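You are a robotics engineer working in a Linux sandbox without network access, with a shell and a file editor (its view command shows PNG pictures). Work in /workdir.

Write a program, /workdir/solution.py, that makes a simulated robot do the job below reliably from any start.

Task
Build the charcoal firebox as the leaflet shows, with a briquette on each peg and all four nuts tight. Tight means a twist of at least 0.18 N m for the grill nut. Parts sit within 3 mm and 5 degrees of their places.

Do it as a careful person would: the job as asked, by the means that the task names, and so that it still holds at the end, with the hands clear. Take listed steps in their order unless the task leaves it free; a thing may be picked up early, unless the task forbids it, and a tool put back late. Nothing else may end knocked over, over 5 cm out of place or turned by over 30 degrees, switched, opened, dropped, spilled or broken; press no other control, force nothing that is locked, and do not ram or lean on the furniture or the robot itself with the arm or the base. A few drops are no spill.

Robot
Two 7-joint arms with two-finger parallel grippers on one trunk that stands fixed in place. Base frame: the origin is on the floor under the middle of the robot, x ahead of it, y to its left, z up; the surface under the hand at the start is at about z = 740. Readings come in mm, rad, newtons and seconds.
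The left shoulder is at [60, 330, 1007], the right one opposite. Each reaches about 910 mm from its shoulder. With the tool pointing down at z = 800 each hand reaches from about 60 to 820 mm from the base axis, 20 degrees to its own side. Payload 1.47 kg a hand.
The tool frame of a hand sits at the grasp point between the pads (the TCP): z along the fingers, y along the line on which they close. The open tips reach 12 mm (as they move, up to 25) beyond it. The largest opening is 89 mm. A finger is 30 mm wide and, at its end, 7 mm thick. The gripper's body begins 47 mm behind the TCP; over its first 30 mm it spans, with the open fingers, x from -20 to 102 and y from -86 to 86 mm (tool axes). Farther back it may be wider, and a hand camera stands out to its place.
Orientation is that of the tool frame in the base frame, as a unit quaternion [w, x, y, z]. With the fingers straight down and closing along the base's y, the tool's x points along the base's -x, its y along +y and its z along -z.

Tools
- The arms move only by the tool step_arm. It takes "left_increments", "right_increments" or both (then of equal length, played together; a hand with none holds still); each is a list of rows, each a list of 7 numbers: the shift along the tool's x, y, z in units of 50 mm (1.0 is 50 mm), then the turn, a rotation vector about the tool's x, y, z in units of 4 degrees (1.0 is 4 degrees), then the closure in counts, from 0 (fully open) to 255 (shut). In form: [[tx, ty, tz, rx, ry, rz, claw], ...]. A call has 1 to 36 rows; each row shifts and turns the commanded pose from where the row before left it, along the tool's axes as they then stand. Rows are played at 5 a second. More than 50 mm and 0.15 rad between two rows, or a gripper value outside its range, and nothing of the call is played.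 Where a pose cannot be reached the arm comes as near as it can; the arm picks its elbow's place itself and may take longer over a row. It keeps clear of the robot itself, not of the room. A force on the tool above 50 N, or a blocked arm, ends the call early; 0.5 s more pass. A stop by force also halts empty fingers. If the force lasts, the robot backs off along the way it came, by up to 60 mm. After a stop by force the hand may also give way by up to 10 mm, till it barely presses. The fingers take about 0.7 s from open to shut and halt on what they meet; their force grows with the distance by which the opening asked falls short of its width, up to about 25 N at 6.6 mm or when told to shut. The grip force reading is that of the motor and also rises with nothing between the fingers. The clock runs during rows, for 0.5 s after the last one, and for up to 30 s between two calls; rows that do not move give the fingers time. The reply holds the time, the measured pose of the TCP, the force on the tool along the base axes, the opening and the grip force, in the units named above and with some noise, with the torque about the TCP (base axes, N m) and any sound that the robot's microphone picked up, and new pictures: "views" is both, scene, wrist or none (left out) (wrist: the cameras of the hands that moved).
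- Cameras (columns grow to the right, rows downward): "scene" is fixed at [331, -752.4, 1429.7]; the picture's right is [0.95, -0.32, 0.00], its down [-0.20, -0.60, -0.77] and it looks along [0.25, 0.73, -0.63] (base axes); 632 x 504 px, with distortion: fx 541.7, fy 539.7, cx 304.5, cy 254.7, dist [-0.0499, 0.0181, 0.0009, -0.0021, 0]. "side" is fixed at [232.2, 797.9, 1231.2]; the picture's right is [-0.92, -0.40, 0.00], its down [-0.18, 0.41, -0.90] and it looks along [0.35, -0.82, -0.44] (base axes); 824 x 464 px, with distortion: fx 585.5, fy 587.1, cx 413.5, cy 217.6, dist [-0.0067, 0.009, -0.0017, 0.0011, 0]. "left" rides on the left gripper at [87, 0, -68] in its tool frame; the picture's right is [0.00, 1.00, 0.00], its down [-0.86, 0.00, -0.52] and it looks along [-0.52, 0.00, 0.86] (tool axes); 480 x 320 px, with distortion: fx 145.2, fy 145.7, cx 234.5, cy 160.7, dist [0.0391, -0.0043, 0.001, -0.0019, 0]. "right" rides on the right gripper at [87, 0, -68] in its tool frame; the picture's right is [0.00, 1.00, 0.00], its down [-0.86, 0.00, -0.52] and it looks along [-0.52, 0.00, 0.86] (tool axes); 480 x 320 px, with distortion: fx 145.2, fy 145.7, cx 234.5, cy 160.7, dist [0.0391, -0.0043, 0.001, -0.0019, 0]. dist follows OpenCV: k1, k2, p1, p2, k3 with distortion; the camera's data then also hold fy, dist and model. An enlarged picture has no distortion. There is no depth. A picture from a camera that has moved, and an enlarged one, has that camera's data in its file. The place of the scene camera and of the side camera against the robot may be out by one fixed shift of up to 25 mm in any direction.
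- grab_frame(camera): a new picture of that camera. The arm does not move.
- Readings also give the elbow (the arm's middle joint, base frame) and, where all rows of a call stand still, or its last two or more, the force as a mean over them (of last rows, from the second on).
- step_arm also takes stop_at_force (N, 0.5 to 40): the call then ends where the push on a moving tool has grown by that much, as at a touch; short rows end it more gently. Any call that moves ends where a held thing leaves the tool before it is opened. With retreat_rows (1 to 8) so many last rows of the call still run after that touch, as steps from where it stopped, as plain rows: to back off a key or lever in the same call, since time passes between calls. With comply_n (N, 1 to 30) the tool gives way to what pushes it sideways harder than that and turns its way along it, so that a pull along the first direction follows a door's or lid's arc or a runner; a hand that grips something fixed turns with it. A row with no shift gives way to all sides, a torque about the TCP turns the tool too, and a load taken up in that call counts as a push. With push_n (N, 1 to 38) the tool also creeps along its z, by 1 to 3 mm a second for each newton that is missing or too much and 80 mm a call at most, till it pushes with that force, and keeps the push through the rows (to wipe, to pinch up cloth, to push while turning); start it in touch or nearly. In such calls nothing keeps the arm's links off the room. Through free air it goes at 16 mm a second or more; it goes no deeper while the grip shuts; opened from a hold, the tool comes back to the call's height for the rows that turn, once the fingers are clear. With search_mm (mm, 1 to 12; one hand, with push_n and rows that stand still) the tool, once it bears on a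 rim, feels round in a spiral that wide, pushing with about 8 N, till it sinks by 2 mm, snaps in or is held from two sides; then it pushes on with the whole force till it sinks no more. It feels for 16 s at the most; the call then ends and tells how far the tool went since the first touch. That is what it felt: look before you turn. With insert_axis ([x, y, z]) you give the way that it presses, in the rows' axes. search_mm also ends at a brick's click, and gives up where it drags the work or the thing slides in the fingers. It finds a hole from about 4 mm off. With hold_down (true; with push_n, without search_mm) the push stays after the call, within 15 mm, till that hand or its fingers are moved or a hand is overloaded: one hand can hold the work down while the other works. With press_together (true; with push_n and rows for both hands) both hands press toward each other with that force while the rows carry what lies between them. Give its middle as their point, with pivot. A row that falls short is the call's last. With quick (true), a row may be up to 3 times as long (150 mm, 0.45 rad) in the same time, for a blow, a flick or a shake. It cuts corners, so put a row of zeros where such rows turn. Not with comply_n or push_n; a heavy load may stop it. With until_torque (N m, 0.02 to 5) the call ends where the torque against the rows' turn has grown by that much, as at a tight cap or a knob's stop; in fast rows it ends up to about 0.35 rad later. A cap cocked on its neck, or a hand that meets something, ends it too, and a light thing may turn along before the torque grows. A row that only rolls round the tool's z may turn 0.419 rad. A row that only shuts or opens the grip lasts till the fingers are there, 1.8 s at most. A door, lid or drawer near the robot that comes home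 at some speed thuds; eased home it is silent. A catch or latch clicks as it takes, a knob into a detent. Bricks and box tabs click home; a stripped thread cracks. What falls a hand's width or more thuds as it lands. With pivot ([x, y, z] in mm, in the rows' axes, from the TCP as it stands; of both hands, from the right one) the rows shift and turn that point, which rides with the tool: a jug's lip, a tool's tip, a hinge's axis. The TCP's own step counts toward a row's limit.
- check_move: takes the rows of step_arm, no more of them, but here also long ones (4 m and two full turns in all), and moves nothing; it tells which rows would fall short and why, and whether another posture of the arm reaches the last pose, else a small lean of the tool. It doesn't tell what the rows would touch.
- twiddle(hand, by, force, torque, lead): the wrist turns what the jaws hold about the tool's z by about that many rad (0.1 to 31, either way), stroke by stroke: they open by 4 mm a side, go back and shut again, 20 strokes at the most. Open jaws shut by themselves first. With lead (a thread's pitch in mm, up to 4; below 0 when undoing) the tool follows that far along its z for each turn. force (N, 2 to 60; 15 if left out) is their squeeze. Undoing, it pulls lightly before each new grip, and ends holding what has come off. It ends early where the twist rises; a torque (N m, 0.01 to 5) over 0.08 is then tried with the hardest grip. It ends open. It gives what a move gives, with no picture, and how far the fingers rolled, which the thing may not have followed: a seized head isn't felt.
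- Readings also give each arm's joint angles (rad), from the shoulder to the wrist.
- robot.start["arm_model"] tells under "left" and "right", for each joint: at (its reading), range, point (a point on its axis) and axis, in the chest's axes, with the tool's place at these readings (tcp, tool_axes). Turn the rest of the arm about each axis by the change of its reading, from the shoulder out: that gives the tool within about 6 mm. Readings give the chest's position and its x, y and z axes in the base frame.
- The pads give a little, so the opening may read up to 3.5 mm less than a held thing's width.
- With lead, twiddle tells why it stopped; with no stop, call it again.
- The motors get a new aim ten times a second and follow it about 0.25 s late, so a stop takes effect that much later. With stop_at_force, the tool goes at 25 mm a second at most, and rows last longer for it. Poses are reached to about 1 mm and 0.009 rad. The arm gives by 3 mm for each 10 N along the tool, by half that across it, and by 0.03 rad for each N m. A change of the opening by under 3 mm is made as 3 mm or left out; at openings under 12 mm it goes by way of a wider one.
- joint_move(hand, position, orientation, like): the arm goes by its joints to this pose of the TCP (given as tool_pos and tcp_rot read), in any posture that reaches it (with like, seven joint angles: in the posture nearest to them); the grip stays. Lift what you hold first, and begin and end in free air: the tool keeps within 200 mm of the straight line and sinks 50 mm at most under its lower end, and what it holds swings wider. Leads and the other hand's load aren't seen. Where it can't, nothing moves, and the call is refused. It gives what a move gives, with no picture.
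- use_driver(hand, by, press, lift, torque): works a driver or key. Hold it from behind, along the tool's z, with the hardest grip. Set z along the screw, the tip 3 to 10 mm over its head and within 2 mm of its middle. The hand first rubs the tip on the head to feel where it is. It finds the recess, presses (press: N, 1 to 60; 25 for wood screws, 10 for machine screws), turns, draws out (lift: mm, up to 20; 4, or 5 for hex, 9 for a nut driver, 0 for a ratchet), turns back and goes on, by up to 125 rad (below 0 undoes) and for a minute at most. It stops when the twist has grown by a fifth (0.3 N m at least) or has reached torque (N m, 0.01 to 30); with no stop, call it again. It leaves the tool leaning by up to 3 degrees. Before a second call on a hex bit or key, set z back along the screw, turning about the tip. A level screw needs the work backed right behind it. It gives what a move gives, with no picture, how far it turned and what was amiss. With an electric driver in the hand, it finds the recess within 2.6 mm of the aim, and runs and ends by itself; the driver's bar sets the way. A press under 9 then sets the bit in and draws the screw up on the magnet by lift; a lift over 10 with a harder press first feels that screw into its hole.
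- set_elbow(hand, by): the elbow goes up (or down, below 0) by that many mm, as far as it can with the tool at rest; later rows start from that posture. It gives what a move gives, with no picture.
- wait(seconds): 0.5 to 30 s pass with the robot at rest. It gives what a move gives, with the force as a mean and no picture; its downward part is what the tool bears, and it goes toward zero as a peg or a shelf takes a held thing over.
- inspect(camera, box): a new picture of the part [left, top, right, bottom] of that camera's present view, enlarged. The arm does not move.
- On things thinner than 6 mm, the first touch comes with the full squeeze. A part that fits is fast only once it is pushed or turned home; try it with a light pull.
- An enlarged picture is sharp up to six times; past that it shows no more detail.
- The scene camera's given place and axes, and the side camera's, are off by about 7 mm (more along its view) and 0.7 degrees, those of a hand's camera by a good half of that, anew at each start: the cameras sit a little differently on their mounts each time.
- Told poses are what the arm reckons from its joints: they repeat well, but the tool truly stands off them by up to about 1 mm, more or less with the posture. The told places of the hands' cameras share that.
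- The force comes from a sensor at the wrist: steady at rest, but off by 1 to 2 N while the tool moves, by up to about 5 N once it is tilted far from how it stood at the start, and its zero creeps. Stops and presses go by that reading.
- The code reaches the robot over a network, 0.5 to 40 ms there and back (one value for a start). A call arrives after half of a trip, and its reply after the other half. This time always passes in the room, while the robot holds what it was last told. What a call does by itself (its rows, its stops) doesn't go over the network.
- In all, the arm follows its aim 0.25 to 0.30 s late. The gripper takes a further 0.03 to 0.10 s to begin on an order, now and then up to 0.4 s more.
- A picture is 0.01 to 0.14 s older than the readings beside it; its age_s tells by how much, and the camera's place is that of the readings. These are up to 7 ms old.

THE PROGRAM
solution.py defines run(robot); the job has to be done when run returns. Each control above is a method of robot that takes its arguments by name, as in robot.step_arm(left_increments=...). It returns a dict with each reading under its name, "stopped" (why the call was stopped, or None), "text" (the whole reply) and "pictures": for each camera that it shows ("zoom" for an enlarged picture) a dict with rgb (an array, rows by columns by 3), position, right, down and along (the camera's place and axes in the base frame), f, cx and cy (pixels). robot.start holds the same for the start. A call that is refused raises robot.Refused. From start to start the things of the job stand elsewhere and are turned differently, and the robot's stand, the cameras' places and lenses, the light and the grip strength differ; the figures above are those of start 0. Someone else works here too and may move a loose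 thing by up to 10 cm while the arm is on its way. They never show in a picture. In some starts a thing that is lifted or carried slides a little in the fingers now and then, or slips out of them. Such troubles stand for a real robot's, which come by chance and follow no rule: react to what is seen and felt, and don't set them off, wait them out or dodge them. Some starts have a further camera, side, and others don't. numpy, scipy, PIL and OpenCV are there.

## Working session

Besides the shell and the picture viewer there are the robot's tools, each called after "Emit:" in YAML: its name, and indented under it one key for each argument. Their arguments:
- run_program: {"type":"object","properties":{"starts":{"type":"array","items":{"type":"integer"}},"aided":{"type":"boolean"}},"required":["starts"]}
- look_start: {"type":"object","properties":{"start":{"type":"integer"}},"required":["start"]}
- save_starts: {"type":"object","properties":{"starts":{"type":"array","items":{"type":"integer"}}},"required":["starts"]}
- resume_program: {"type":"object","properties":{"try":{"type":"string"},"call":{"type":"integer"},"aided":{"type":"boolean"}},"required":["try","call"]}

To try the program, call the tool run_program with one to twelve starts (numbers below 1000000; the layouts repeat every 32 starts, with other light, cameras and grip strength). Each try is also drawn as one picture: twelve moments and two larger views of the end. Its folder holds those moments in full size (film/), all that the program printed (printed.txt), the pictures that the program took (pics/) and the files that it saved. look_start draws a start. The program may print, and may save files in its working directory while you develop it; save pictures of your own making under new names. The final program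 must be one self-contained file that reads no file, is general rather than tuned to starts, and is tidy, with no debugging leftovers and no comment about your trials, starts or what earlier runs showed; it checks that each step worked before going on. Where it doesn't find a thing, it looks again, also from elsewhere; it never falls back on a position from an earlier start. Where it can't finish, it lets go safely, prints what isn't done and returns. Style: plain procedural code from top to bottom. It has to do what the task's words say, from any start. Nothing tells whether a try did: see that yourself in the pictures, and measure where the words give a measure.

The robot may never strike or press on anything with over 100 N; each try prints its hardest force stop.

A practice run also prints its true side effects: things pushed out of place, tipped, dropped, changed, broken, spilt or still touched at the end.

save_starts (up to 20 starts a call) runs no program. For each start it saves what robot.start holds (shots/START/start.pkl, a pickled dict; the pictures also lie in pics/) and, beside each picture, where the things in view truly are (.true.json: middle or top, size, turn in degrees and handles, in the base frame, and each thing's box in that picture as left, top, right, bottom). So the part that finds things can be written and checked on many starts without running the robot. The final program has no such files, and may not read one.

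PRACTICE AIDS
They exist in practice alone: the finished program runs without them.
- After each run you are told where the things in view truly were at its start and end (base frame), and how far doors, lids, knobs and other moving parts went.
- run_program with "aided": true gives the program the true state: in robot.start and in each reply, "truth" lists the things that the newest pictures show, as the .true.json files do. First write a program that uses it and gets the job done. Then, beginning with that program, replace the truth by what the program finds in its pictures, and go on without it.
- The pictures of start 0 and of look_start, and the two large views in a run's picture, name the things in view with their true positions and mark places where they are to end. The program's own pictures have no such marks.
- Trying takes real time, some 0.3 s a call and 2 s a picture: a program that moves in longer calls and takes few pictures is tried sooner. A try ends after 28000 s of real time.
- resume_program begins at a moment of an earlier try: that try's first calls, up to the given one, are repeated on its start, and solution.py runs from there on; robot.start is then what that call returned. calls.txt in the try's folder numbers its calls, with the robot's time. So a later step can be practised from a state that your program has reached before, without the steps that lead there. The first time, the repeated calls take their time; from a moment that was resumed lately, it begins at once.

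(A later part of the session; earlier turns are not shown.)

```bash
cd /workdir && cat src/80_building.py src/85_survey.py; cat dev/dbg.py dev/go.sh dev/lg.sh dev/build.sh dev/lib.py
```

```text
# ---------------------------------------------------------------- putting parts in

# How far above its seat each part first meets what guides it, and what that is.
ENTRY = {"ash pan": 4, "grate": 7, "briquette": 26, "post": 14, "side panel": 90, "front panel": 90, "slide": 42,
         "grill": 16, "nut": 11.6 - THREAD}
GUIDES = {"grate": "ash pan", "briquette": "grate", "side panel": "post", "front panel": "post",
          "slide": "front panel", "grill": "post", "nut": "post"}
PLATES = ("side panel", "front panel", "slide")
PITCH, TIGHT = 1.0, 0.2
ASIDE = [(0, 0), (1.2, 0), (-1.2, 0), (0, 1.2), (0, -1.2)]
ASIDE_OF_PLATES = [(0, y) for y in (0, 0.6, -0.6, 1.2, -1.2)]


def follow_hearth():
    """What is built goes where the hearth goes."""
    for part in built():
        part["pose"] = hearth()["pose"] @ part["sits"]


def firebox(left_out=()):
    """The hearth and what is built on it, as one thing."""
    parts = without(built(), *left_out)
    shapes = [hearth()["shape"]] + [placed(part["shape"], part["sits"]) for part in parts]
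    return {"name": "firebox", "pose": hearth()["pose"], "members": [hearth()] + parts, **kind(*shapes, spacing=3.0)}


def find_firebox_again(hand):
    """Looks from above for the firebox, which no longer stands where it did."""
    whole = firebox()
    park(OTHER[hand])
    pictures = [p for dx in (-110, 40) for p in look_down({hand: centre(whole)[:2] + (dx, 0)})]
    turned = [whole["pose"] @ frame(R=rot_z(a)) for a in range(-40, 41, 2)]
    poses = best_poses(whole, turned, grid(4.0, 120, 120, 0), pictures, 4.0, keep=5, most=150)
    if refine(whole, ON_LEVEL, poses, pictures, reaches=(4, 2.5, 1.5, 1, 1)) < 0.3:
        raise Trouble("the hearth is not to be found")
    hearth()["pose"] = whole["pose"]
    follow_hearth()


def guides_of(name, place):
    reach = {"nut": 10, "side panel": 70, "front panel": 70}.get(name, 100)
    return [part for part in built()
            if part["name"] == GUIDES.get(name) and np.linalg.norm((part["place"] - place)[:2, 3]) < reach]


def guided(pose, guides):
    """The pose, shifted and turned as far as its guides stand off their places."""
    if not guides:
        return pose
    due, found = [], []
    for part in guides:
        top = part["corners"][part["corners"][:, 2] > part["corners"][:, 2].max() - 45]
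        due.append(apply(nearest_alike(part, hearth()["pose"] @ part["place"], part["pose"]), top)[:, :2] @ (1, 1j))
        found.append(apply(part["pose"], top)[:, :2] @ (1, 1j))
    due, found = np.concatenate(due), np.concatenate(found)
    R = rot_z(np.angle(np.vdot(due - due.mean(), found - found.mean()), deg=True))
    return frame(vec(found.mean().real, found.mean().imag, 0) - R @ vec(due.mean().real, due.mean().imag, 0), R) @ pose


def watch(hand, seat, rise):
    """Sets the other hand's camera where it sees this hand's part go in, from its own side."""
    other, part = OTHER[hand], HELD[hand]
    side, T = 1 if other == "left" else -1, seat @ inverse(part["grip"])
    azimuth = side * np.clip(120 + wrap(side * heading(T[:3, 1]) - 120, 180), 75, 140)
    target = apply(seat, part["middle"])
    target[2] = apply(seat, part["corners"])[:, 2].min() + rise - 8
    working = [hand_as_thing(shifted(T, height * UP), part["width"], 10.0) for height in (0, rise, rise + 80)]
    pose = viewpoint(other, target, direction(azimuth, 55), 330, avoid=working, seen_through=built() + [part])
    try:
        travel({other: parking(other) if pose is None else pose})
    except Trouble as trouble:
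        say("watch", trouble)
        park(other)


def locate(base, parts, pictures, hand):
    """Measures the base, these parts on it and what the hand holds, all against each other.

    Returns whether the pictures show the base near where it was.
    """
    held, astray = [HELD[hand]] if hand in HELD else [], trust(hand, pictures)
    before = base["pose"] = frame(base["pose"][:3, 3], rot_z(heading(base["pose"][:, 0])))
    whole = firebox() if base is hearth() else dict(base, members=[base])
    turned = [before @ frame(R=rot_z(a)) for a in (-1.5, 0, 1.5)]
    poses = best_poses(whole, turned, grid(0.8, 6, 6, 0), pictures, 0.8, keep=2, most=300)
    if refine(whole, doubt((1.5, 1.5, 0.5), (0.1, 0.1, 0.5)), poses, pictures, astray) < 0.33:
        say("base lost", whole["support"]); show("lost", pictures, [whole])
        return False
    base["pose"], seen = whole["pose"], whole["support"]
    follow_hearth()
    for part in parts:
        refine(part, doubt((1, 1, 0.5), 1), best_poses(part, [part["pose"]], grid(0.7, 4, 4, 0), pictures, 0.7),
               pictures, astray)
    whole = firebox(parts) if base is hearth() else whole
    fit([whole] + parts + held, [doubt((0.7, 0.7, 0.4), (0.1, 0.1, 0.3))] + [doubt((1, 1, 0.5), 1)] * len(parts)
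        + [doubt((1, 0.7, 1), 1, tool(hand)[:3, :3])] * len(held), pictures, (2, 1.5, 1, 1), astray)
    base["pose"] = whole["pose"]
    for part in parts:
        part["sits"] = inverse(base["pose"]) @ part["pose"]
    follow_hearth()
    for part in held:
        part["grip"] = inverse(tool(hand)) @ part["pose"]
    say("build", np.round(gap(before, base["pose"]), 2), round(seen, 2), [round(support(p, pictures), 2) for p in parts + held],
        np.round(pictures[-1]["shift"], 1), [np.round((p["sits"] - p["place"])[:3, 3], 1) for p in parts if "place" in p])
    show("build", pictures, [whole] + parts + held)
    return True


def line_up(hand, goal):
    """Holds the part over its place and measures both by the cameras of both hands.

    Returns the poses in which the part enters its guides and in which it is seated.
    """
    part, base, rise = HELD[hand], goal["base"], goal["rise"]
    guides = guides_of(part["name"], goal["place"]) if base is hearth() else []
    for _ in range(3):
        seat = base["pose"] @ goal["place"]
        travel({hand: shifted(seat, rise * UP) @ inverse(part["grip"])})
        watch(hand, seat, rise)
        mouth = apply(seat, part["middle"])
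        mouth[2] = corners(part)[:, 2].min() - APPROACH
        pictures = [photo_of(h, np.r_[corners(part), mouth + grid(45, 45, 45, 0)]) for h in (hand, OTHER[hand])]
        check_grip(hand, pictures)
        if locate(base, guides, pictures, hand):
            seat = base["pose"] @ goal["place"]
            entry = shifted(guided(seat, guides), (rise - APPROACH) * UP)
            return entry, seat if "panel" in part["name"] else guided(seat, guides)
        if base is hearth():
            find_firebox_again(OTHER[hand])
    raise Trouble(f"the {base['name']} is not to be seen under the {part['name']}")


def lower(hand, entry, seat):
    """Lowers the held part, trying a little to each side where it meets a rim; returns whether it is seated."""
    part = HELD[hand]
    height = corners(part)[:, 2]
    leading = apply(part["grip"], part["corners"][height < height.min() + 3])
    depth = entry[2, 3] - seat[2, 3]
    for aside in ASIDE_OF_PLATES if part["name"] in PLATES else ASIDE:
        above = shifted(entry, entry[:3, :3] @ vec(*aside, 3))
        adjust(hand, above @ inverse(part["grip"]), leading)
        lined_up = inverse(above) @ tool(hand)
        met = feel(hand, shifted(above, -(3 + min(7, depth + 2)) * UP) @ lined_up, 1.2, 5)
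        say("peck", aside, round(part["pose"][2, 3] - entry[2, 3], 1))
        if part["pose"][2, 3] < entry[2, 3] - min(2.5, depth / 2):
            break
        back_off(hand, above[2, 3] - part["pose"][2, 3])
    else:
        return False
    if not met and depth > 12:
        met = feel(hand, shifted(seat, 4 * UP) @ lined_up, 4.0, 6)
    if not met and depth > 5:
        feel(hand, shifted(seat, -2 * UP) @ lined_up, 1.0, 6)
    say("short", round(part["pose"][2, 3] - seat[2, 3], 1))
    return part["pose"][2, 3] < seat[2, 3] + 2


def check_seat(hand, part, goal):
    """Looks how the part sits that was let go; it counts as built in only if it is in its place."""
    base, place = goal["base"], goal["place"]
    pictures = [photo_of(h, corners(part), 30) for h in (hand, OTHER[hand])]
    locate(base, [part], pictures, hand)
    distance, angle = gap(shifted(part["pose"], centre(part) - part["pose"][:3, 3]),
                          frame(apply(base["pose"] @ place, part["middle"]), (base["pose"] @ place)[:3, :3]))
    say("seat", part["name"], round(support(part, pictures), 2), round(distance, 1), round(angle, 1))
    if support(part, pictures) < 0.35:
        raise Lost(f"the {part['name']} is not where it was let go")
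    if distance > 2.7 or angle > (10 if part["name"] == "nut" else 4.5):
        raise Trouble(f"the {part['name']} sits {distance:.1f} mm and {angle:.1f} degrees off its place")
    if base is hearth():
        part.update(place=place, sits=inverse(base["pose"]) @ part["pose"])


def put_in(hand, goal):
    """Lowers the held part into its place and lets go."""
    part = HELD[hand]
    for attempt in range(3):
        if attempt == 2 and goal["base"] is hearth():
            back_off(hand, HOVER)
            find_firebox_again(OTHER[hand])
        entry, seat = line_up(hand, goal)
        if lower(hand, entry, seat) or not holding(hand):
            let_go(hand)
            part["pose"] = seat
            return check_seat(hand, part, goal)
        feel(hand, shifted(tool(hand), (entry[2, 3] + 10 - part["pose"][2, 3]) * UP), 4.0, 15)
    raise Trouble(f"the {part['name']} would not go in")


def set_down(hand, goal):
    part = HELD[hand]
    make_room(hand, goal["pose"][:3, 3])
    travel({hand: shifted(goal["pose"], goal["rise"] * UP) @ inverse(part["grip"])})
    check_grip(hand, [photo_of(hand, corners(part), 25)])
    T = goal["pose"] @ inverse(part["grip"])
    adjust(hand, shifted(T, 15 * UP), within=1.5)
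    if not feel(hand, shifted(T, 6 * UP), 4.0, 5):
        feel(hand, shifted(T, -1.5 * UP), 1.0, 3)
    let_go(hand, 4.0)


def deliver(hand, goal):
    if goal["base"] is TABLE_TOP:
        set_down(hand, goal)
    else:
        put_in(hand, goal)


def put_back(hand):
    """Frees the hand of a part that it could not put in."""
    part = HELD[hand]
    grip, around = inverse(part["grip"]), surroundings(without(THINGS, part))
    as_held = resting(part["name"], part["pose"][:3, :3], free_spot(part), TABLE)
    options = [option for _, options in stopovers(part) for option in options]
    options += options_at(part, TABLE_TOP, as_held, 30, 200)
    goal = roomiest(ranked(hand, grip, options), grip, part["width"], [3.0], around)[1]
    deliver(hand, goal or options[-len(part["alike"])])


def lay_down(hand):
    """Lowers the held part straight down till something bears it, and lets go."""
    feel(hand, shifted(tool(hand), (TABLE - corners(HELD[hand])[:, 2].min()) * UP), 4.0, 4)
    let_go(hand)


def screw_down(hand):
    """Turns the nut between the open fingers till it is tight; returns whether the twist was reached."""
    for lead in (PITCH, PITCH, PITCH, 0.0):
        reply = command("twiddle", hand=hand, by=14.0, lead=lead, torque=TIGHT, force=60.0 if lead == 0 else 15.0)
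        say("twiddle", reply["stopped"], reply["text"].split("chest axes")[1].split("\n", 1)[1].replace("\n", " / "))
        if "torque" in (reply["stopped"] or ""):
            reply = command("twiddle", hand=hand, by=1.2, torque=1.3 * TIGHT, force=60.0)
            say("twiddle", reply["stopped"], reply["text"].split("chest axes")[1].split("\n", 1)[1].replace("\n", " / "))
            return True
    return False


def tighten(nut):
    """Screws down a nut that is set on its stud, and looks whether it went all the way."""
    home = shifted(nut["place"], -THREAD * UP)
    grip = shifted(GRIPS["nut"][0]["holding"], -0.5 * UP)
    for _ in range(3):
        upright = options_at(nut, hearth(), shifted(home, (nut["sits"] - home)[:3, 3]), HOVER)
        choices = [(cost + np.linalg.norm(tool(hand)[:3, 3] - centre(nut)) / 20, hand, option["pose"])
                   for hand in HANDS for cost, option in ranked(hand, grip, upright)]
        if not choices:
            break
        _, hand, nut["pose"] = min(choices, key=lambda choice: choice[0])
        try:
            park(OTHER[hand])
            set_opening(hand, 36)
            reach_for(hand, nut, grip)
            twisted = screw_down(hand)
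            back_off(hand, HOVER)
            sides = [direction(heading(LINK[hand] - centre(nut)) + a, 50) for a in (-45, 45)]
            pictures = views_of(hand, nut, sides, 190)
        except Trouble as trouble:
            print(f"Trying again: {trouble}.")
            back_off(hand, HOVER)
            continue
        poses = best_poses(nut, [hearth()["pose"] @ home], grid(0.8, 3, 3, 8), pictures, 0.8)
        refine(nut, doubt(1.0, 0.2), poses, pictures)
        nut["sits"] = inverse(hearth()["pose"]) @ nut["pose"]
        locate(hearth(), [nut], pictures, hand)
        say("nut", twisted, round(nut["support"], 2), np.round((nut["sits"] - home)[:3, 3], 1))
        if twisted and gap(nut["sits"], home)[0] < 2.7:
            return
    raise Trouble("a nut would not tighten")


# ---------------------------------------------------------------- the job

STATIONS = [((470, 470), (480, -90)), ((730, 450), (740, -100)), ((730, 180), (760, -370)), ((470, 180), (480, -370))]
SURVEYS = [(vec(0, 0), 1140.0), (vec(-70, 60), 1100.0), (vec(-30, -70), 1170.0)]
HANDY = 525.0   # with the hearth so far ahead, a hand that points straight down reaches all of it
MOVABLE = ("ash pan", "grate", "briquette", "slide", "nut")


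def survey(aside, height):
    """Pictures of the whole table."""
    return [picture for spots in STATIONS for picture in look_down(dict(zip(HANDS, aside + spots)), height)]


def calibrate(overview):
    """Finds how the cameras sit on the hands, from the hearth seen at three turns of each wrist."""
    base, pictures = hearth(), []
    base["pose"] = facing_robot(base)
    for hand, side in zip(HANDS, (1, -1)):
        for azimuth, slant, yaw in ((90, 28, 90), (180, 10, 180), (180, 35, 270)):
            pictures += views_of(hand, base, [direction(azimuth * side, slant)], 300, frame(R=downward(yaw * side)))
    fit([base], [ON_LEVEL], pictures, (16, 12, 8, 6, 4, 2.5, 1.5, 1), mounts=True)
    fit([base], [ON_LEVEL], pictures + overview, (3, 2, 1.5, 1, 1), mounts=True)
    say("calibrate", [round(support(base, [p]), 2) for p in pictures], fmt(base["pose"]), [fmt(m) for m in MOUNT.values()])
    return pictures


def take_stock():
    """Looks the table over, from other places again where need be, and finds what stands on it."""
    for aside, height in SURVEYS:
        THINGS.clear()
        MOUNT.update({hand: frame() for hand in HANDS})
        overview = survey(aside, height)
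        find_table(overview)
        find_clutter(overview)
        if not find("hearth", overview, at_once=1):
            continue
        close_ups = calibrate(overview)
        if min(support(hearth(), [picture]) for picture in close_ups) < 0.3:
            continue
        find_rack(overview)
< truncated lines 311-327 >
    say("look around", name, spot); keep("around", pictures, name)
    return find_parts(name, pictures)


def look_everywhere(name):
    for aside, height in SURVEYS:
        pictures = survey(aside, height)
        say("look everywhere", name); keep("everywhere", pictures, name)
        if find_parts(name, pictures):
            return
    raise Trouble(f"no {name} is to be found")


def move(part, goals):
    """One pick and place that brings the part to one of the goals, or to a stop on the way there."""
    try:
        plan = next_move(part, goals)
        hand = plan["hand"] if plan else "left" if centre(part)[1] > 0 else "right"
        pictures = examine(hand, part, plan["start"] @ plan["way"]["taking"] if plan else None)
        plan = next_move(part, goals, [hand])
        if not plan:
            raise Trouble(f"no hand gets at the {part['name']}")
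        say("plan", part["name"], plan["hand"], round(plan["cost"], 1), plan["opening"], fmt(plan["start"] @ plan["way"]["taking"] @ frame(R=DOWN)), plan["goal"]["base"]["name"], fmt(plan["goal"]["pose"] @ plan["way"]["holding"] @ frame(R=DOWN)))
        take(part, plan, pictures)
        deliver(plan["hand"], plan["goal"])
    except Lost as trouble:
        print(f"Looking again: {trouble}.")
        forget(part)
        if not look_around(part["name"], centre(part)):
            look_everywhere(part["name"])
    except Trouble as trouble:
        print(f"Trying again: {trouble}.")
        for hand in list(HELD):
            put_back(hand)


def standing_in(zone, parts):
    return [part for part in parts if distances(apply(part["pose"], part["cloud"]), zone["solids"]).min() < 0]


def zone_around(points, margin):
    """The space over these points and so far around them."""
    rim = cv2.convexHull((points[:, None, :2] + polygon(margin, 8)).reshape(-1, 2).astype(np.float32))[:, 0]
    return {"pose": frame(), **kind(prism(rim.astype(float), TABLE - 10, TABLE + 100, ""), spacing=50.0)}


def clear_away(zone, names):
    """Sets the loose parts of these kinds that lie in the zone down elsewhere."""
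    for _ in range(8):
        blocking = standing_in(zone, loose(*names))
        if not blocking:
            return
        part = blocking[0]
        move(part, [o for _, options in stopovers(part, [zone]) for o in options if o["base"] is TABLE_TOP])
    raise Trouble("what lies in the way could not be moved")


def free_pull():
    """The longest useful shift of the hearth toward the robot that leaves the boards and the cloth alone."""
    outline, fixed = corners(hearth()), named("rack") + named("board") + named("cloth")
    for pull, aside in itertools.product(np.arange(centre(hearth())[0] - HANDY, 20, -10), (0, 12, -12, 24, -24)):
        shift = vec(-pull, aside, 0)
        if not standing_in(zone_around(np.r_[outline + 0.1 * shift, outline + shift], 5.0), fixed):
            return shift
    return None


def draw_hearth_near():
    """Slides a hearth that stands too far off toward the robot, by its near rim."""
    base = hearth()
    pinches = [way["holding"] for way in grips(14, ALONG, (0, -48.5, 26), both_ways(0, 6), (0,))]
    for _ in range(3):
        shift = free_pull()
        if shift is None:
            return
        clear_away(zone_around(np.r_[corners(base), corners(base) + shift], 20.0), MOVABLE)
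        costs = [(sum(strain(hand, shifted(base["pose"] @ pinch, s), HOVER) for s in (0, shift)), hand, pinch)
                 for hand in HANDS for pinch in pinches]
        _, hand, pinch = min(costs, key=lambda choice: choice[0])
        make_room(hand, centre(base), centre(base) + shift)
        set_opening(hand, 14)
        travel({hand: shifted(base["pose"] @ pinch, 90 * UP)})
        if locate(base, [], [photo_of(hand, corners(base))], hand):
            travel({hand: shifted(base["pose"] @ pinch, 12 * UP)})
            adjust(hand, shifted(base["pose"] @ pinch, 7 * UP), within=1.0)
            feel(hand, shifted(base["pose"] @ pinch, -2 * UP), 1.0, 3)
            shut(hand)
            start = tool(hand)
            say("pinch", opening(hand), force(hand), fmt(inverse(base["pose"]) @ start))
            feel(hand, shifted(start, shift + 0.5 * UP), 5.0, 25)
            say("drawn", opening(hand), force(hand))
            base["pose"] = shifted(base["pose"], (tool(hand) - start)[:3, 3] * (1, 1, 0))
            set_opening(hand, 14)
            back_off(hand, 90)
            if locate(base, [], [photo_of(hand, corners(base))], hand):
                continue
        find_firebox_again(hand)


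def install(name, place):
    """Brings a part of this kind to its place on the hearth, the nearest first."""
    if name == "slide":
        for stand in named("slide's stand"):
            clear_away(zone_around(corners(stand), 18.0), ("briquette", "nut"))
    for _ in range(9):
        if not loose(name):
            look_everywhere(name)
        parts = sorted(loose(name), key=lambda part: centre(part)[0])
        goals = options_at(parts[0], hearth(), place, ENTRY[name] + APPROACH)
        part = next((part for part in parts if next_move(part, goals)), parts[0])
        move(part, goals)
        if "place" in part:
            return part
    raise Trouble(f"the {name} would not go to its place")


def clear_hands():
    """Sets down what a hand still holds, and takes both hands away."""
    for hand, step in itertools.product(HANDS, (put_back, lay_down)):
        try:
            if hand in HELD:
                step(hand)
        except Trouble as trouble:
            print(f"While letting go: {trouble}.")
    for hand in HANDS:
        try:
            park(hand)
        except Trouble:
            back_off(hand, 120)


def run(robot):
    chest = vec(*robot.start["chest position"])
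    LINK.update(robot=robot, left=chest + (60, 330, 0), right=chest + (60, -330, 0), lenses=robot.start["pictures"])
    READING.update(robot.start)
    CLAW.update(left=0.0, right=0.0)
    done = 0
    try:
        take_stock()
        draw_hearth_near()
        for name, place in STEPS:
            part = install(name, place)
            if name == "nut":
                tighten(part)
            done += 1
        print("The firebox is built and its four nuts are tight.")
    except Trouble as trouble:
        print(f"Stopped, as {trouble}. Not done: {', '.join(name for name, _ in STEPS[done:])}.")
    clear_hands()


import pickle, time, traceback, builtins
np.set_printoptions(precision=2,suppress=True,linewidth=200,legacy='1.25')
COUNT=[0]
_command=command
def command(name,**a):
    COUNT[0]+=1
    r=_command(name,**a)
    if r.get('stopped') and 'as much as was asked' not in r['stopped'] and 'twist' not in r['stopped']: say('STOPPED',name,r['stopped'][:200])
    extra=[l for l in r.get('text','').split('\n') if l and not l.startswith(('t:','left_','right_','chest','stopped','fingers rolled','strokes','left joints allow','right joints allow'))] if name!='inspect' else []
    if extra: say('TEXT',' / '.join(extra)[:260])
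    return r
def say(*a):
    with open('log.txt','a') as f: builtins.print('%4d %6.1f'%(COUNT[0],READING.get('t',0)),*a,file=f)
def print(*a): builtins.print(*a); say('PRINT',*a)
def fmt(T): return '%s tilt %.1f yaw %.1f'%(np.round(T[:3,3],1),angle_between(T[:3,2],UP),heading((turn(-swing(UP,T[:3,2]))@T[:3,:3])[:,0]))
def show(tag,pictures,parts,skip=()):
    ims=[]; keep=list(THINGS); THINGS[:]=without(THINGS,*skip)
    for p in pictures:
        im=(255*(p['rgb'][...,::-1]/255.)**.6).astype(np.uint8).copy()
        for part in parts:
            e=visible_edges(part,p,blockers_of(part,p,parts))
            for u in project(p,apply(part['pose'],e[:,:3])):
                cv2.circle(im,tuple(np.round(u*16).astype(int)),9,(0,255,0) if part['colour']=='red' else (0,0,255),-1,cv2.LINE_AA,4)
        ims.append(im)
    THINGS[:]=keep
    cv2.imwrite('v%04d_%s.jpg'%(COUNT[0],tag),np.hstack(ims),[1,88])
_IDS={id(v):(n,k) for n,m in KINDS.items() for k,v in m.items() if k in ('edges','solids','corners','cloud','shape','alike') and type(v) is not tuple or k=='shape'}
class _P(pickle.Pickler):
    def persistent_id(self,o): return _IDS.get(id(o))
class _U(pickle.Unpickler):
    def persistent_load(self,i): return KINDS[i[0]][i[1]]
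def slim(o):
    if isinstance(o,dict) and 'rgb' in o: return {k:v for k,v in o.items() if k not in ('soft','maps','colours')}
    if isinstance(o,(list,tuple)): return type(o)(slim(v) for v in o)
    if isinstance(o,dict) and "pose" not in o: return {k:slim(v) for k,v in o.items()}
    return o
def save(path,a=()):
    _P(open(path,'wb')).dump(dict(args=slim(a),THINGS=THINGS,HELD=HELD,MOUNT=MOUNT,READING=READING,WOOD=WOOD,CLAW=CLAW,ON_TABLE=ON_TABLE,count=COUNT[0],lenses={h:{q:LINK['lenses'][h][q] for q in ('f','cx','cy')} for h in HANDS}))
def dump(tag): save('state_%04d.pkl'%COUNT[0]); say('STATE',tag)
def keep(tag,*a): save('case_%04d_%s.pkl'%(COUNT[0],tag),a)
def restore(path):
    D=_U(open(path,'rb')).load()
    for t in D['THINGS']:
        if t['name'] in KINDS: t.update(KINDS[t['name']])
    THINGS[:]=D['THINGS']; MOUNT.update(D['MOUNT']); CLAW.update(D['CLAW']); HELD.update(D['HELD']); WOOD.update(D['WOOD']); ON_TABLE[:]=D['ON_TABLE']; COUNT[0]=D['count']
    LINK['lenses']=D.get('lenses',{h:{'f':145.2,'cx':234.5,'cy':160.7} for h in HANDS})
def recorded(f):
    def g(*a,**k):
        keep(f.__name__,*a); return f(*a,**k)
    return g
for _n in ('locate','check_grip','refit','find_table','calibrate'): globals()[_n]=recorded(globals()[_n])
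_take_stock,_draw,_install,_tighten,_run,_move=take_stock,draw_hearth_near,install,tighten,run,move
class Enough(Exception): pass
def take_stock():
    if RESUME: restore(RESUME)
    else:
        _take_stock(); dump('stock'); say('THINGS',[(t['name'],np.round(centre(t)).astype(int).tolist()) for t in THINGS])
def draw_hearth_near():
    if not built(): _draw(); dump('drawn')
def install(name,place):
    for p in built():
        if p['name']==name and np.allclose(p['place'],place): return p
    if len(built())>=LAST: raise Enough()
    p=_install(name,place); dump(name); return p
def move(part,goals):
    if COUNT[0] and not glob.glob('state_%04d.pkl'%COUNT[0]): dump('before move')
    return _move(part,goals)
def tighten(nut):
    if not nut.get('tight'): _tighten(nut); nut['tight']=True; dump('tight')
import glob
def run(robot):
    robot.start.setdefault('pictures',{})
    try: _run(robot)
    except Enough: pass
    except Exception:
        say(traceback.format_exc()); keep('crash'); builtins.print(traceback.format_exc()[-300:])
#!/bin/sh
# go.sh LAST [run call] : build a logged test that stops once LAST parts are in; with run+call it resumes there
cd /workdir; f=None
if [ -n "$2" ]; then d=$(ls -d runs/$2*); f=$(printf "'%s/state_%04d.pkl'" /workdir/$d $3); fi
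echo "RESUME,LAST=$f,$1" > dev/cfg.py; dev/build.sh dev/dbg.py dev/cfg.py $EXTRA
#!/bin/sh
# lg.sh RUN_START [from] [to] [exclude]  (RUN_START like 030_start97 or 030*97)
grep -v "adjust\|feel .* None\|refine\|STATE\|THINGS${4:+\\|$4}" /workdir/runs/$1*/log.txt | awk -v a=${2:-0} -v b=${3:-99999} '!($1+0>0) || ($1>=a && $1<=b)' | sed 's/stopped in row.*tool got/STOP/; s/array//g; s/np.float64//g; s/  */ /g' | cut -c1-${W:-190} | head -${N:-60}
#!/bin/sh
# build.sh [extra dev files...] : src + extras -> solution.py
cd /workdir && cat src/*.py "$@" > solution.py && python -c "
s=open('solution.py').read().rstrip('\n')+'\n'; open('solution.py','w').write(s); compile(s,'solution.py','exec'); print(s.count('\n'),'lines')"
import sys,glob,pickle,json,time
sys.path.insert(0,'/workdir/dev')
from mos import mosaic
for _f in sorted(glob.glob("/workdir/src/*.py")): exec(compile(open(_f).read(),_f,'exec'))
np.set_printoptions(precision=2,suppress=True,linewidth=170)
def bright(rgb,g=0.6): return (255*(rgb[...,::-1]/255.)**g).astype(np.uint8)
def overlay(picture,parts,scale=1.0,label=None):
    im=cv2.resize(bright(picture['rgb']),None,fx=scale,fy=scale,interpolation=cv2.INTER_CUBIC)
    for part in parts:
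        if not len(part['edges']): continue
        e=visible_edges(part,picture,blockers_of(part,picture,parts))
        for u in project(picture,apply(part['pose'],e[:,:3])):
            cv2.circle(im,tuple(np.round(((u+.5)*scale-.5)*16).astype(int)),9,(0,255,0) if part['colour']=='red' else (0,0,255),-1,cv2.LINE_AA,4)
    if label: cv2.putText(im,label,(3,14),0,0.45,(0,255,255),1)
    return im
SHOWN=[]
def say(*a): print(*a)
def show(ims,cols=3,out='/workdir/pics/a.png',skip=()):
    if isinstance(ims,str):
        keep=list(THINGS); THINGS[:]=without(THINGS,*skip); SHOWN.extend(overlay(p,out,label=ims) for p in cols); THINGS[:]=keep
    else: cv2.imwrite(out,mosaic(ims,cols))
def fmt(T): return '%s tilt %.1f yaw %.1f'%(np.round(T[:3,3],1),angle_between(T[:3,2],UP),heading((turn(-swing(UP,T[:3,2]))@T[:3,:3])[:,0]))
LINK.update(left=vec(60,330,1007),right=vec(60,-330,1007))
NAMES={'cast iron hearth':'hearth','corner post':'post','draft slide':'slide','fire grate':'grate','hex briquette':'briquette'}
def surveys(): return sorted(glob.glob('/workdir/runs/009_*/survey.pkl')+glob.glob('/workdir/runs/010_*/survey.pkl'))
def load(f):
    D=pickle.load(open(f,'rb')); THINGS.clear()
    for h in HANDS: MOUNT[h]=frame()
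    for p in D['survey']+D['cal']: developed(p)
    D['truth']=list({(t['name'],tuple(t['centre'])):dict(t,name=NAMES.get(t['name'],t['name'])) for t in D['truth']}.values())
    D['start']=f.split('start')[-1].split('/')[0]
    return D
def truthcal(D):
    H=[t for t in D['truth'] if t['name']=='hearth'][0]
    h=thing('hearth',frame((*H['centre'][:2],740),rot_z(H['yaw'])))
    for p in D['cal']+D['survey']: p['shift']=np.zeros(3)
    fit([h],[doubt((30,30,.5),(.1,.1,10))],D['cal'],(16,12,8,6,4,2.5,1.5,1,1),mounts=True)
    return h,H
def ortho(pics,z=748,step=2.0,box=(230,1000,-620,760)):
    x,y=np.meshgrid(np.arange(box[1],box[0],-step),np.arange(box[3],box[2],-step),indexing='ij')
    P=np.stack([x,y,np.full_like(x,z)],-1); best=np.full(x.shape,1e9); out=np.zeros(x.shape+(3,),np.uint8)
    for p in pics:
        uv=project(p,P).astype(np.float32); d=np.linalg.norm(P[...,:2]-camera(p)[:2,3],axis=2); ok=inside(p,uv)&(d<best)
        out[ok]=cv2.remap(bright(p['rgb']),uv,None,cv2.INTER_LINEAR)[ok]; best[ok]=d[ok]
    return out
class _U(pickle.Unpickler):
    def persistent_load(self,i): return KINDS[i[0]][i[1]]
def keep(*a): pass
def case(f):
    D=_U(open(glob.glob(f if f[0] in './' else '/workdir/runs/'+f)[0],'rb')).load(); ON_TABLE[:]=D.get('ON_TABLE',True); THINGS[:]=D['THINGS']; HELD.clear(); HELD.update(D['HELD']); MOUNT.update(D['MOUNT']); READING.clear(); READING.update(D['READING']); WOOD.update(D['WOOD']); CLAW.update(D['CLAW']); LINK['lenses']=D['lenses']
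    for t in THINGS:
        if t['name'] in KINDS: t.update(KINDS[t['name']])
    for a in D['args']:
        if isinstance(a,list):
            for p in a:
                if isinstance(p,dict) and 'rgb' in p: developed(p)
    return D['args']
```

```bash
cd /workdir && sed -n 30,62p src/85_survey.py
```

```text
        THINGS.clear()
        MOUNT.update({hand: frame() for hand in HANDS})
        overview = survey(aside, height)
        find_table(overview)
        find_clutter(overview)
        if not find("hearth", overview, at_once=1):
            continue
        close_ups = calibrate(overview)
        if min(support(hearth(), [picture]) for picture in close_ups) < 0.3:
            continue
        find_rack(overview)
        for name in SLOTS:
            find_in_rack(name, overview)
        find_board(overview)
        if named("rack") and named("grill"):
            fixed = named("hearth") + named("rack") + named("board")
            fit(fixed, [ON_LEVEL] * len(fixed), close_ups + overview, (3, 2, 1.5, 1, 1), mounts=True)
            for name in MOVABLE:
                find_parts(name, overview)
            return
    raise Trouble("the hearth, the rack and the grill were not all to be seen")


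def look_around(name, spot):
    """Looks for a part of this kind around the spot where one was."""
    hand = "left" if spot[1] > 40 else "right"
    make_room(hand, spot)
    pictures = [p for aside in ((-70, 50), (-10, -50), (50, 40)) for p in look_down({hand: spot[:2] + aside}, 1070.0)]
    say("look around", name, spot); keep("around", pictures, name)
    return find_parts(name, pictures)


def look_everywhere(name):
```

```bash
cd /workdir && ls runs | tail -12; N=90 dev/lg.sh 030_start98 0 9999 "stops so far" | cut -c1-170
```

```text
026_start26
027_start26
028_start26
029_start26
030_start100
030_start101
030_start102
030_start103
030_start96
030_start97
030_start98
030_start99
 12 12.5 find hearth 0.53 0.92 [648.9 55.1 742.1] tilt 1.3 yaw 2.9
 25 41.2 calibrate [0.66, 0.67, 0.65, 0.65, 0.67, 0.64] [646.3 56.2 739.9] tilt 0.0 yaw -87.2 ['[-2.1 -0.1 0.8] tilt 0.3 yaw 0.0', '[-2.5 0.3 0.5] tilt 0.2 yaw 0.2']
 25 41.2 near rack 0.59 [633.7 317.4 739.7] tilt 0.0 yaw -87.9
 25 41.2 near post 0.6 [582.6 210.7 749.8] tilt 0.1 yaw -88.2
 25 41.2 near post 0.54 [644.4 212.8 749.8] tilt 0.2 yaw -88.2
 25 41.2 near post 0.59 [706.5 214.9 749.8] tilt 0.1 yaw -88.0
 25 41.2 near post 0.54 [768.6 217.2 749.8] tilt 0.1 yaw -88.0
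 25 41.2 near front panel 0.55 [622.1 362.1 747.7] tilt 2.0 yaw -87.9
 25 41.2 near side panel 0.57 [670.1 363.5 747.8] tilt 1.9 yaw -87.9
 25 41.2 near side panel 0.63 [718.2 365.3 747.7] tilt 2.0 yaw -87.9
 25 41.2 near side panel 0.69 [766. 367. 747.7] tilt 1.9 yaw -88.0
 25 41.2 find grill 0.21 0.51 [ 478. -107.6 758.1] tilt 2.4 yaw 142.0
 25 41.2 find grill 0.79 0.89 [ 682.8 -137.7 759.8] tilt 0.4 yaw 92.2
 25 41.2 near board 0.52 [ 630. -194.6 739.7] tilt 0.0 yaw -87.9
 25 41.2 find ash pan 0.57 0.9 [476.5 -81.2 748. ] tilt 0.2 yaw 51.5
 25 41.2 find grate 0.6 0.94 [ 533.3 -223.9 746.9] tilt 1.3 yaw 1.9
 25 41.2 find briquette 0.64 0.72 [ 649.1 -243.9 746.6] tilt 1.8 yaw 22.9
 25 41.2 find briquette 0.64 0.72 [ 611.2 -314.4 746.8] tilt 1.3 yaw 24.5
 25 41.2 find briquette 0.64 0.75 [ 765.8 -295. 746.5] tilt 1.4 yaw 3.6
 25 41.2 find briquette 0.69 0.77 [ 530.5 -303.3 745.9] tilt 1.0 yaw 20.1
 25 41.2 find slide 0.76 0.98 [592.1 492.3 760.2] tilt 102.2 yaw 33.2
 25 41.2 find nut 0.67 0.92 [429.5 336.8 740. ] tilt 0.7 yaw 0.4
 25 41.2 find nut 0.67 0.93 [477.4 142.5 740.4] tilt 0.3 yaw 0.5
 25 41.2 find nut 0.64 0.91 [528.6 312.2 748.2] tilt 3.6 yaw -0.2
 25 41.2 find nut 0.42 0.51 [517.1 462.9 743.3] tilt 22.5 yaw 1.7
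 25 41.2 find nut 0.4 0.03 [505.8 654.2 752.2] tilt 82.4 yaw -120.9
 25 41.2 find nut 0.33 0.1 [632.7 757. 752.4] tilt 85.2 yaw -99.5
 25 41.2 find nut 0.49 0.2 [575.4 747.2 746.9] tilt 48.5 yaw -174.8
 25 41.2 find nut 0.4 0.16 [696.4 658.8 754.8] tilt 104.2 yaw -48.5
 30 59.5 refit ash pan [0.66] [-0.2 0.4 0. ] [476.3 -80.7 748. ] tilt 0.2 yaw 51.5
 30 59.5 plan ash pan left 0.3 16.0 [503.8 -46.4 778.5] tilt 0.2 yaw 141.5 table [406.1 -88.9 770.4] tilt 0.0 yaw 135.0
 33 62.8 last look 0.68 [0.6 0.1]
 37 68.0 shut 2.4 2
 40 70.7 grip [ 0.2 -0.2 0.3] [ 0.6 -0.2 0. ]
 42 72.3 grip [ 0.1 -0.1 -0.3] [ 0.2 0.1 -0.1]
 45 77.2 feel left STOP [-0.5 -0.3 1.8] [ 0.5 -0.3 0.1]
 51 83.9 refit nut [0.63, 0.63] [ 0.3 0.1 -0.6] [477.9 142.6 739.8] tilt 1.1 yaw -2.7
 51 83.9 plan nut left 0.4 37.5 [477.4 142.8 768.7] tilt 1.1 yaw 162.3 table [345. 45. 768.9] tilt 0.0 yaw 135.0
 54 87.1 last look 0.56 [0.7 0.7]
 58 92.3 shut 26.0 25.5
 61 95.0 grip [-0.1 0.1 -0.2] [ 0. -0.3 0.1]
 62 96.2 STOPPED step_arm stopped in row 3 (left hand): the held thing left the tool; the commanded pose is now the measured one
 62 96.2 PRINT Looking again: the nut slipped out of the fingers.
 68 101.0 look around nut [385.38 74.58 783.42]
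 68 101.0 find nut 0.71 0.95 [450. 120.3 740.7] tilt 6.1 yaw 1.9
 72 106.0 refit nut [0.63, 0.62] [-0.4 -0.2 0.1] [449. 120. 740.8] tilt 0.9 yaw -0.9
 72 106.0 plan nut left 0.2 37.5 [448.6 119.8 769.6] tilt 0.9 yaw 149.1 table [345. 45. 768.9] tilt 0.0 yaw 135.0
 75 109.4 last look 0.58 [0.2 0.7]
 79 114.7 shut 25.2 25.5
 80 116.0 STOPPED step_arm stopped in row 5 (left hand): the held thing left the tool; the commanded pose is now the measured one
 80 116.0 feel left stopped in row 5 (left hand): the held thing left the tool; the commanded pose is now the measured one [-0.3 -0.4 -6.5] [ 0. -0.1 -0.5]
 82 116.9 PRINT Looking again: the nut slipped out of the fingers.
 88 121.5 look around nut [447.69 119.98 790.53]
 88 121.5 find nut 0.73 0.97 [448.3 120.3 740. ] tilt 1.5 yaw -0.1
 92 126.8 refit nut [0.63, 0.62] [ 0.3 -0. 0.5] [448.4 120.3 740.4] tilt 0.4 yaw 0.3
 92 126.8 plan nut left 0.1 37.5 [448.5 120.1 769.3] tilt 0.4 yaw 150.3 table [345. 45. 768.9] tilt 0.0 yaw 135.0
 95 130.3 last look 0.58 [0.3 0.2]
 99 135.8 shut 25.2 25.5
 102 138.5 grip [-0.3 -0.2 0.2] [0.1 0. 0. ]
 103 139.8 STOPPED step_arm stopped in row 4 (left hand): the held thing left the tool; the commanded pose is now the measured one
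 103 139.8 PRINT Looking again: the nut slipped out of the fingers.
 109 144.8 look around nut [345.97 44.57 776.55]
 109 144.8 find nut 0.71 0.94 [388.1 75.4 740.5] tilt 4.5 yaw 1.4
 113 153.5 build [0.48 0.08] 0.61 [] [-0. 0. 0.] []
 116 158.2 feel right STOP [0. 0.1 2.5] [-0.3 0.1 1. ]
 117 159.6 pinch 3.2 [0.1 0.3 0.4] [ -0.3 -48.4 51.3] tilt 179.6 yaw 99.4
 118 161.0 STOPPED step_arm stopped in row 6 (right hand): the held thing left the tool; the commanded pose is now the measured one
 118 161.0 feel right stopped in row 6 (right hand): the held thing left the tool; the commanded pose is now the measured one [97.2 -0.3 -0.7] [-0.4 0.1 0.6]
 118 161.0 drawn 0.0 [-0.4 0.1 0.6]
 121 163.7 base lost 0.3030379815218645
 129 177.2 build [0.29 0.04] 0.6 [] [-0. 0. 0.] []
 132 182.3 feel right STOP [ 0.3 -0.1 2.1] [-0.2 -0.1 0.7]
 133 183.4 pinch 3.2 [-0.9 -0.6 0.3] [ 0.2 -48.4 51. ] tilt 179.9 yaw 159.9
 134 184.8 STOPPED step_arm stopped in row 5 (right hand): the held thing left the tool; the commanded pose is now the measured one
 134 184.8 feel right stopped in row 5 (right hand): the held thing left the tool; the commanded pose is now the measured one [90.9 0.7 -0.8] [-0.2 0. 0.2]
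 134 184.8 drawn 0.0 [-0.2 0. 0.2]
 137 187.5 build [7.74 0.08] 0.35 [] [ 0. -0. -0.] []
 140 189.4 build [0.66 0.14] 0.35 [] [ 0. -0. -0.] []
 143 194.7 feel right STOP [ 0.4 -0.4 1.8] [-0.1 0. 1.2]
 144 195.8 pinch 0.0 [-0.4 -0.1 0.6] [ 0.4 -48.2 50.6] tilt 179.9 yaw -83.4
 145 199.7 drawn 0.0 [-0.1 0.1 0.2]
 148 202.4 base lost 0.12035006390270564
 158 221.1 refit ash pan [0.65] [-0.3 0.4 -0.3] [ 374.3 -119.9 740.1] tilt 0.4 yaw 134.9
 158 221.1 plan ash pan left 4.1 16.0 [405.2 -88.8 772.6] tilt 0.4 yaw 134.9 hearth [631.3 97.5 799. ] tilt 0.0 yaw -177.1
 161 224.1 last look 0.66 [0.6 0.4]
 165 229.6 shut 2.4 2
 168 232.3 grip [-0.4 -0.1 0.6] [ 1.1 -0.1 -0.1]
 172 237.9 grip [ 0.4 -0.2 -0.3] [0.6 0.1 0. ]
 172 237.9 build [0.43 0.1 ] 0.62 [0.61] [ 0.2 0.7 -0.1] []
 174 242.2 peck (0, 0) -4.2
```

```bash
cd /workdir && ls runs/030_start98 | head -80 | tr '\n' ' '; grep -n "shut\|left the tool\|plan " runs/030_start*/log.txt | grep -v feel | sed 's/runs.030_//; s/log.txt:[0-9]*://; s/; the commanded.*//' | cut -c1-150 | grep -A2 "plan nut" | head -70
```

```text
calls.txt case_0012_calibrate.pkl case_0012_find_table.pkl case_0030_refit.pkl case_0040_check_grip.pkl case_0042_check_grip.pkl case_0051_refit.pkl case_0061_check_grip.pkl case_0068_around.pkl case_0072_refit.pkl case_0082_check_grip.pkl case_0088_around.pkl case_0092_refit.pkl case_0102_check_grip.pkl case_0109_around.pkl case_0113_locate.pkl case_0121_locate.pkl case_0129_locate.pkl case_0137_locate.pkl case_0140_locate.pkl case_0148_locate.pkl case_0158_refit.pkl case_0168_check_grip.pkl case_0172_check_grip.pkl case_0172_locate.pkl case_0178_locate.pkl case_0182_refit.pkl case_0192_check_grip.pkl case_0197_check_grip.pkl case_0197_locate.pkl case_0208_locate.pkl case_0212_refit.pkl case_0222_check_grip.pkl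 case_0226_check_grip.pkl case_0226_locate.pkl case_0238_locate.pkl case_0242_refit.pkl case_0252_check_grip.pkl case_0257_check_grip.pkl case_0257_locate.pkl case_0269_locate.pkl case_0273_refit.pkl case_0283_check_grip.pkl case_0287_check_grip.pkl case_0287_locate.pkl case_0297_locate.pkl case_0301_refit.pkl case_0311_check_grip.pkl case_0316_check_grip.pkl case_0316_locate.pkl case_0324_locate.pkl case_0329_refit.pkl case_0339_check_grip.pkl case_0345_check_grip.pkl case_0345_locate.pkl case_0353_locate.pkl case_0358_refit.pkl case_0370_check_grip.pkl case_0377_check_grip.pkl case_0377_locate.pkl case_0386_locate.pkl case_0391_refit.pkl case_0401_check_grip.pkl case_0408_check_grip.pkl case_0408_locate.pkl case_0416_locate.pkl case_0421_refit.pkl case_0431_check_grip.pkl case_0437_check_grip.pkl case_0437_locate.pkl case_0448_locate.pkl case_0453_refit.pkl case_0463_check_grip.pkl case_0470_check_grip.pkl case_0470_locate.pkl case_0482_locate.pkl case_0487_refit.pkl case_0497_check_grip.pkl case_0503_check_grip.pkl case_0503_locate.pkl start101/ 499  689.1 plan nut left 1.8 37.5 [563.9 411.6 777.5] tilt 0.2 yaw 131.3 table [405.    0.  768.9] tilt 0.0 yaw 135.0
start101/ 506  697.9 shut 26.0 25.5
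start101/ 507  699.6 STOPPED step_arm stopped in row 6 (left hand): the held thing left the tool
start101/ 519  711.2 plan nut left 2.3 37.5 [564.  409.6 777.3] tilt 1.3 yaw -105.1 table [405.    0.  768.9] tilt 0.0 yaw 135.0
start101/ 527  720.1 shut 26.0 25.5
start101/ 542  747.3 plan slide left 49.2 78.0 [483.4 456.5 770.4] tilt 29.9 yaw -103.0 slide's stand [579.6 350.3 797.8] tilt 35.0 yaw 178.6
--
start101/ 630  877.3 plan nut left 11.3 37.5 [405.1   0.2 770. ] tilt 1.6 yaw 133.0 hearth [679.2  11.1 896.1] tilt 0.2 yaw 153.7
start101/ 637  885.9 shut 26.0 25.5
start101/ 653  906.3 plan nut left 11.5 37.5 [405.2   0.6 769.1] tilt 2.4 yaw 131.8 hearth [679.2  11.1 896.1] tilt 0.2 yaw 153.7
start101/ 660  914.5 shut 26.0 25.5
start102/  29   58.8 plan ash pan right 1.1 16.0 [496.7 -45.2 778.8] tilt 0.1 yaw -177.3 table [ 343.9 -103.9  770.4] tilt 0.0 yaw -135.0
--
start102/  52   88.1 plan nut left 0.4 37.5 [435.3 137.3 768.9] tilt 1.3 yaw 150.0 table [345.   30.  768.9] tilt 0.0 yaw 135.0
start102/  62   99.6 shut 25.2 25.5
start102/  63  101.2 STOPPED step_arm stopped in row 6 (left hand): the held thing left the tool
start102/  75  111.7 plan nut left 0.9 37.5 [434.3 137.5 768.6] tilt 1.1 yaw 150.9 table [345.   30.  768.9] tilt 0.0 yaw 135.0
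start102/  82  120.2 shut 25.2 25.5
start103/  29   55.4 plan nut right 0.6 37.5 [528.   -4.2 769.1] tilt 1.3 yaw -151.7 table [330.    0.  768.9] tilt 0.0 yaw -135.0
start103/  37   65.0 shut 25.9 25.5
start103/  38   66.5 STOPPED step_arm stopped in row 6 (right hand): the held thing left the tool
start103/  51   83.0 plan nut left 3.5 37.5 [517.5  -3.3 768.6] tilt 0.4 yaw 137.0 table [330.    0.  771.9] tilt 0.0 yaw 135.0
start103/  58   92.2 shut 25.2 25.5
start103/  76  114.7 STOPPED step_arm stopped in row 5 (left hand): the held thing left the tool
start96/  29   53.6 plan nut right 0.5 37.5 [445.9  31.4 768.8] tilt 1.0 yaw -133.0 table [345.    0.  768.9] tilt 0.0 yaw -135.0
start96/  36   62.3 shut 26.0 25.5
start96/  54   83.6 STOPPED step_arm stopped in row 4 (right hand): the held thing left the tool
--
start98/  51   83.9 plan nut left 0.4 37.5 [477.4 142.8 768.7] tilt 1.1 yaw 162.3 table [345.   45.  768.9] tilt 0.0 yaw 135.0
start98/  58   92.3 shut 26.0 25.5
start98/  62   96.2 STOPPED step_arm stopped in row 3 (left hand): the held thing left the tool
start98/  72  106.0 plan nut left 0.2 37.5 [448.6 119.8 769.6] tilt 0.9 yaw 149.1 table [345.   45.  768.9] tilt 0.0 yaw 135.0
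start98/  79  114.7 shut 25.2 25.5
start98/  80  116.0 STOPPED step_arm stopped in row 5 (left hand): the held thing left the tool
start98/  92  126.8 plan nut left 0.1 37.5 [448.5 120.1 769.3] tilt 0.4 yaw 150.3 table [345.   45.  768.9] tilt 0.0 yaw 135.0
start98/  99  135.8 shut 25.2 25.5
start98/ 103  139.8 STOPPED step_arm stopped in row 4 (left hand): the held thing left the tool
--
start99/  30   65.7 plan nut left 2.6 37.5 [415.5 137.7 768. ] tilt 0.2 yaw 146.6 table [375.  -30.  768.9] tilt 0.0 yaw 135.0
start99/  37   74.5 shut 26.0 25.5
start99/  60  104.9 STOPPED step_arm stopped in row 7 (right hand): the held thing left the tool
```

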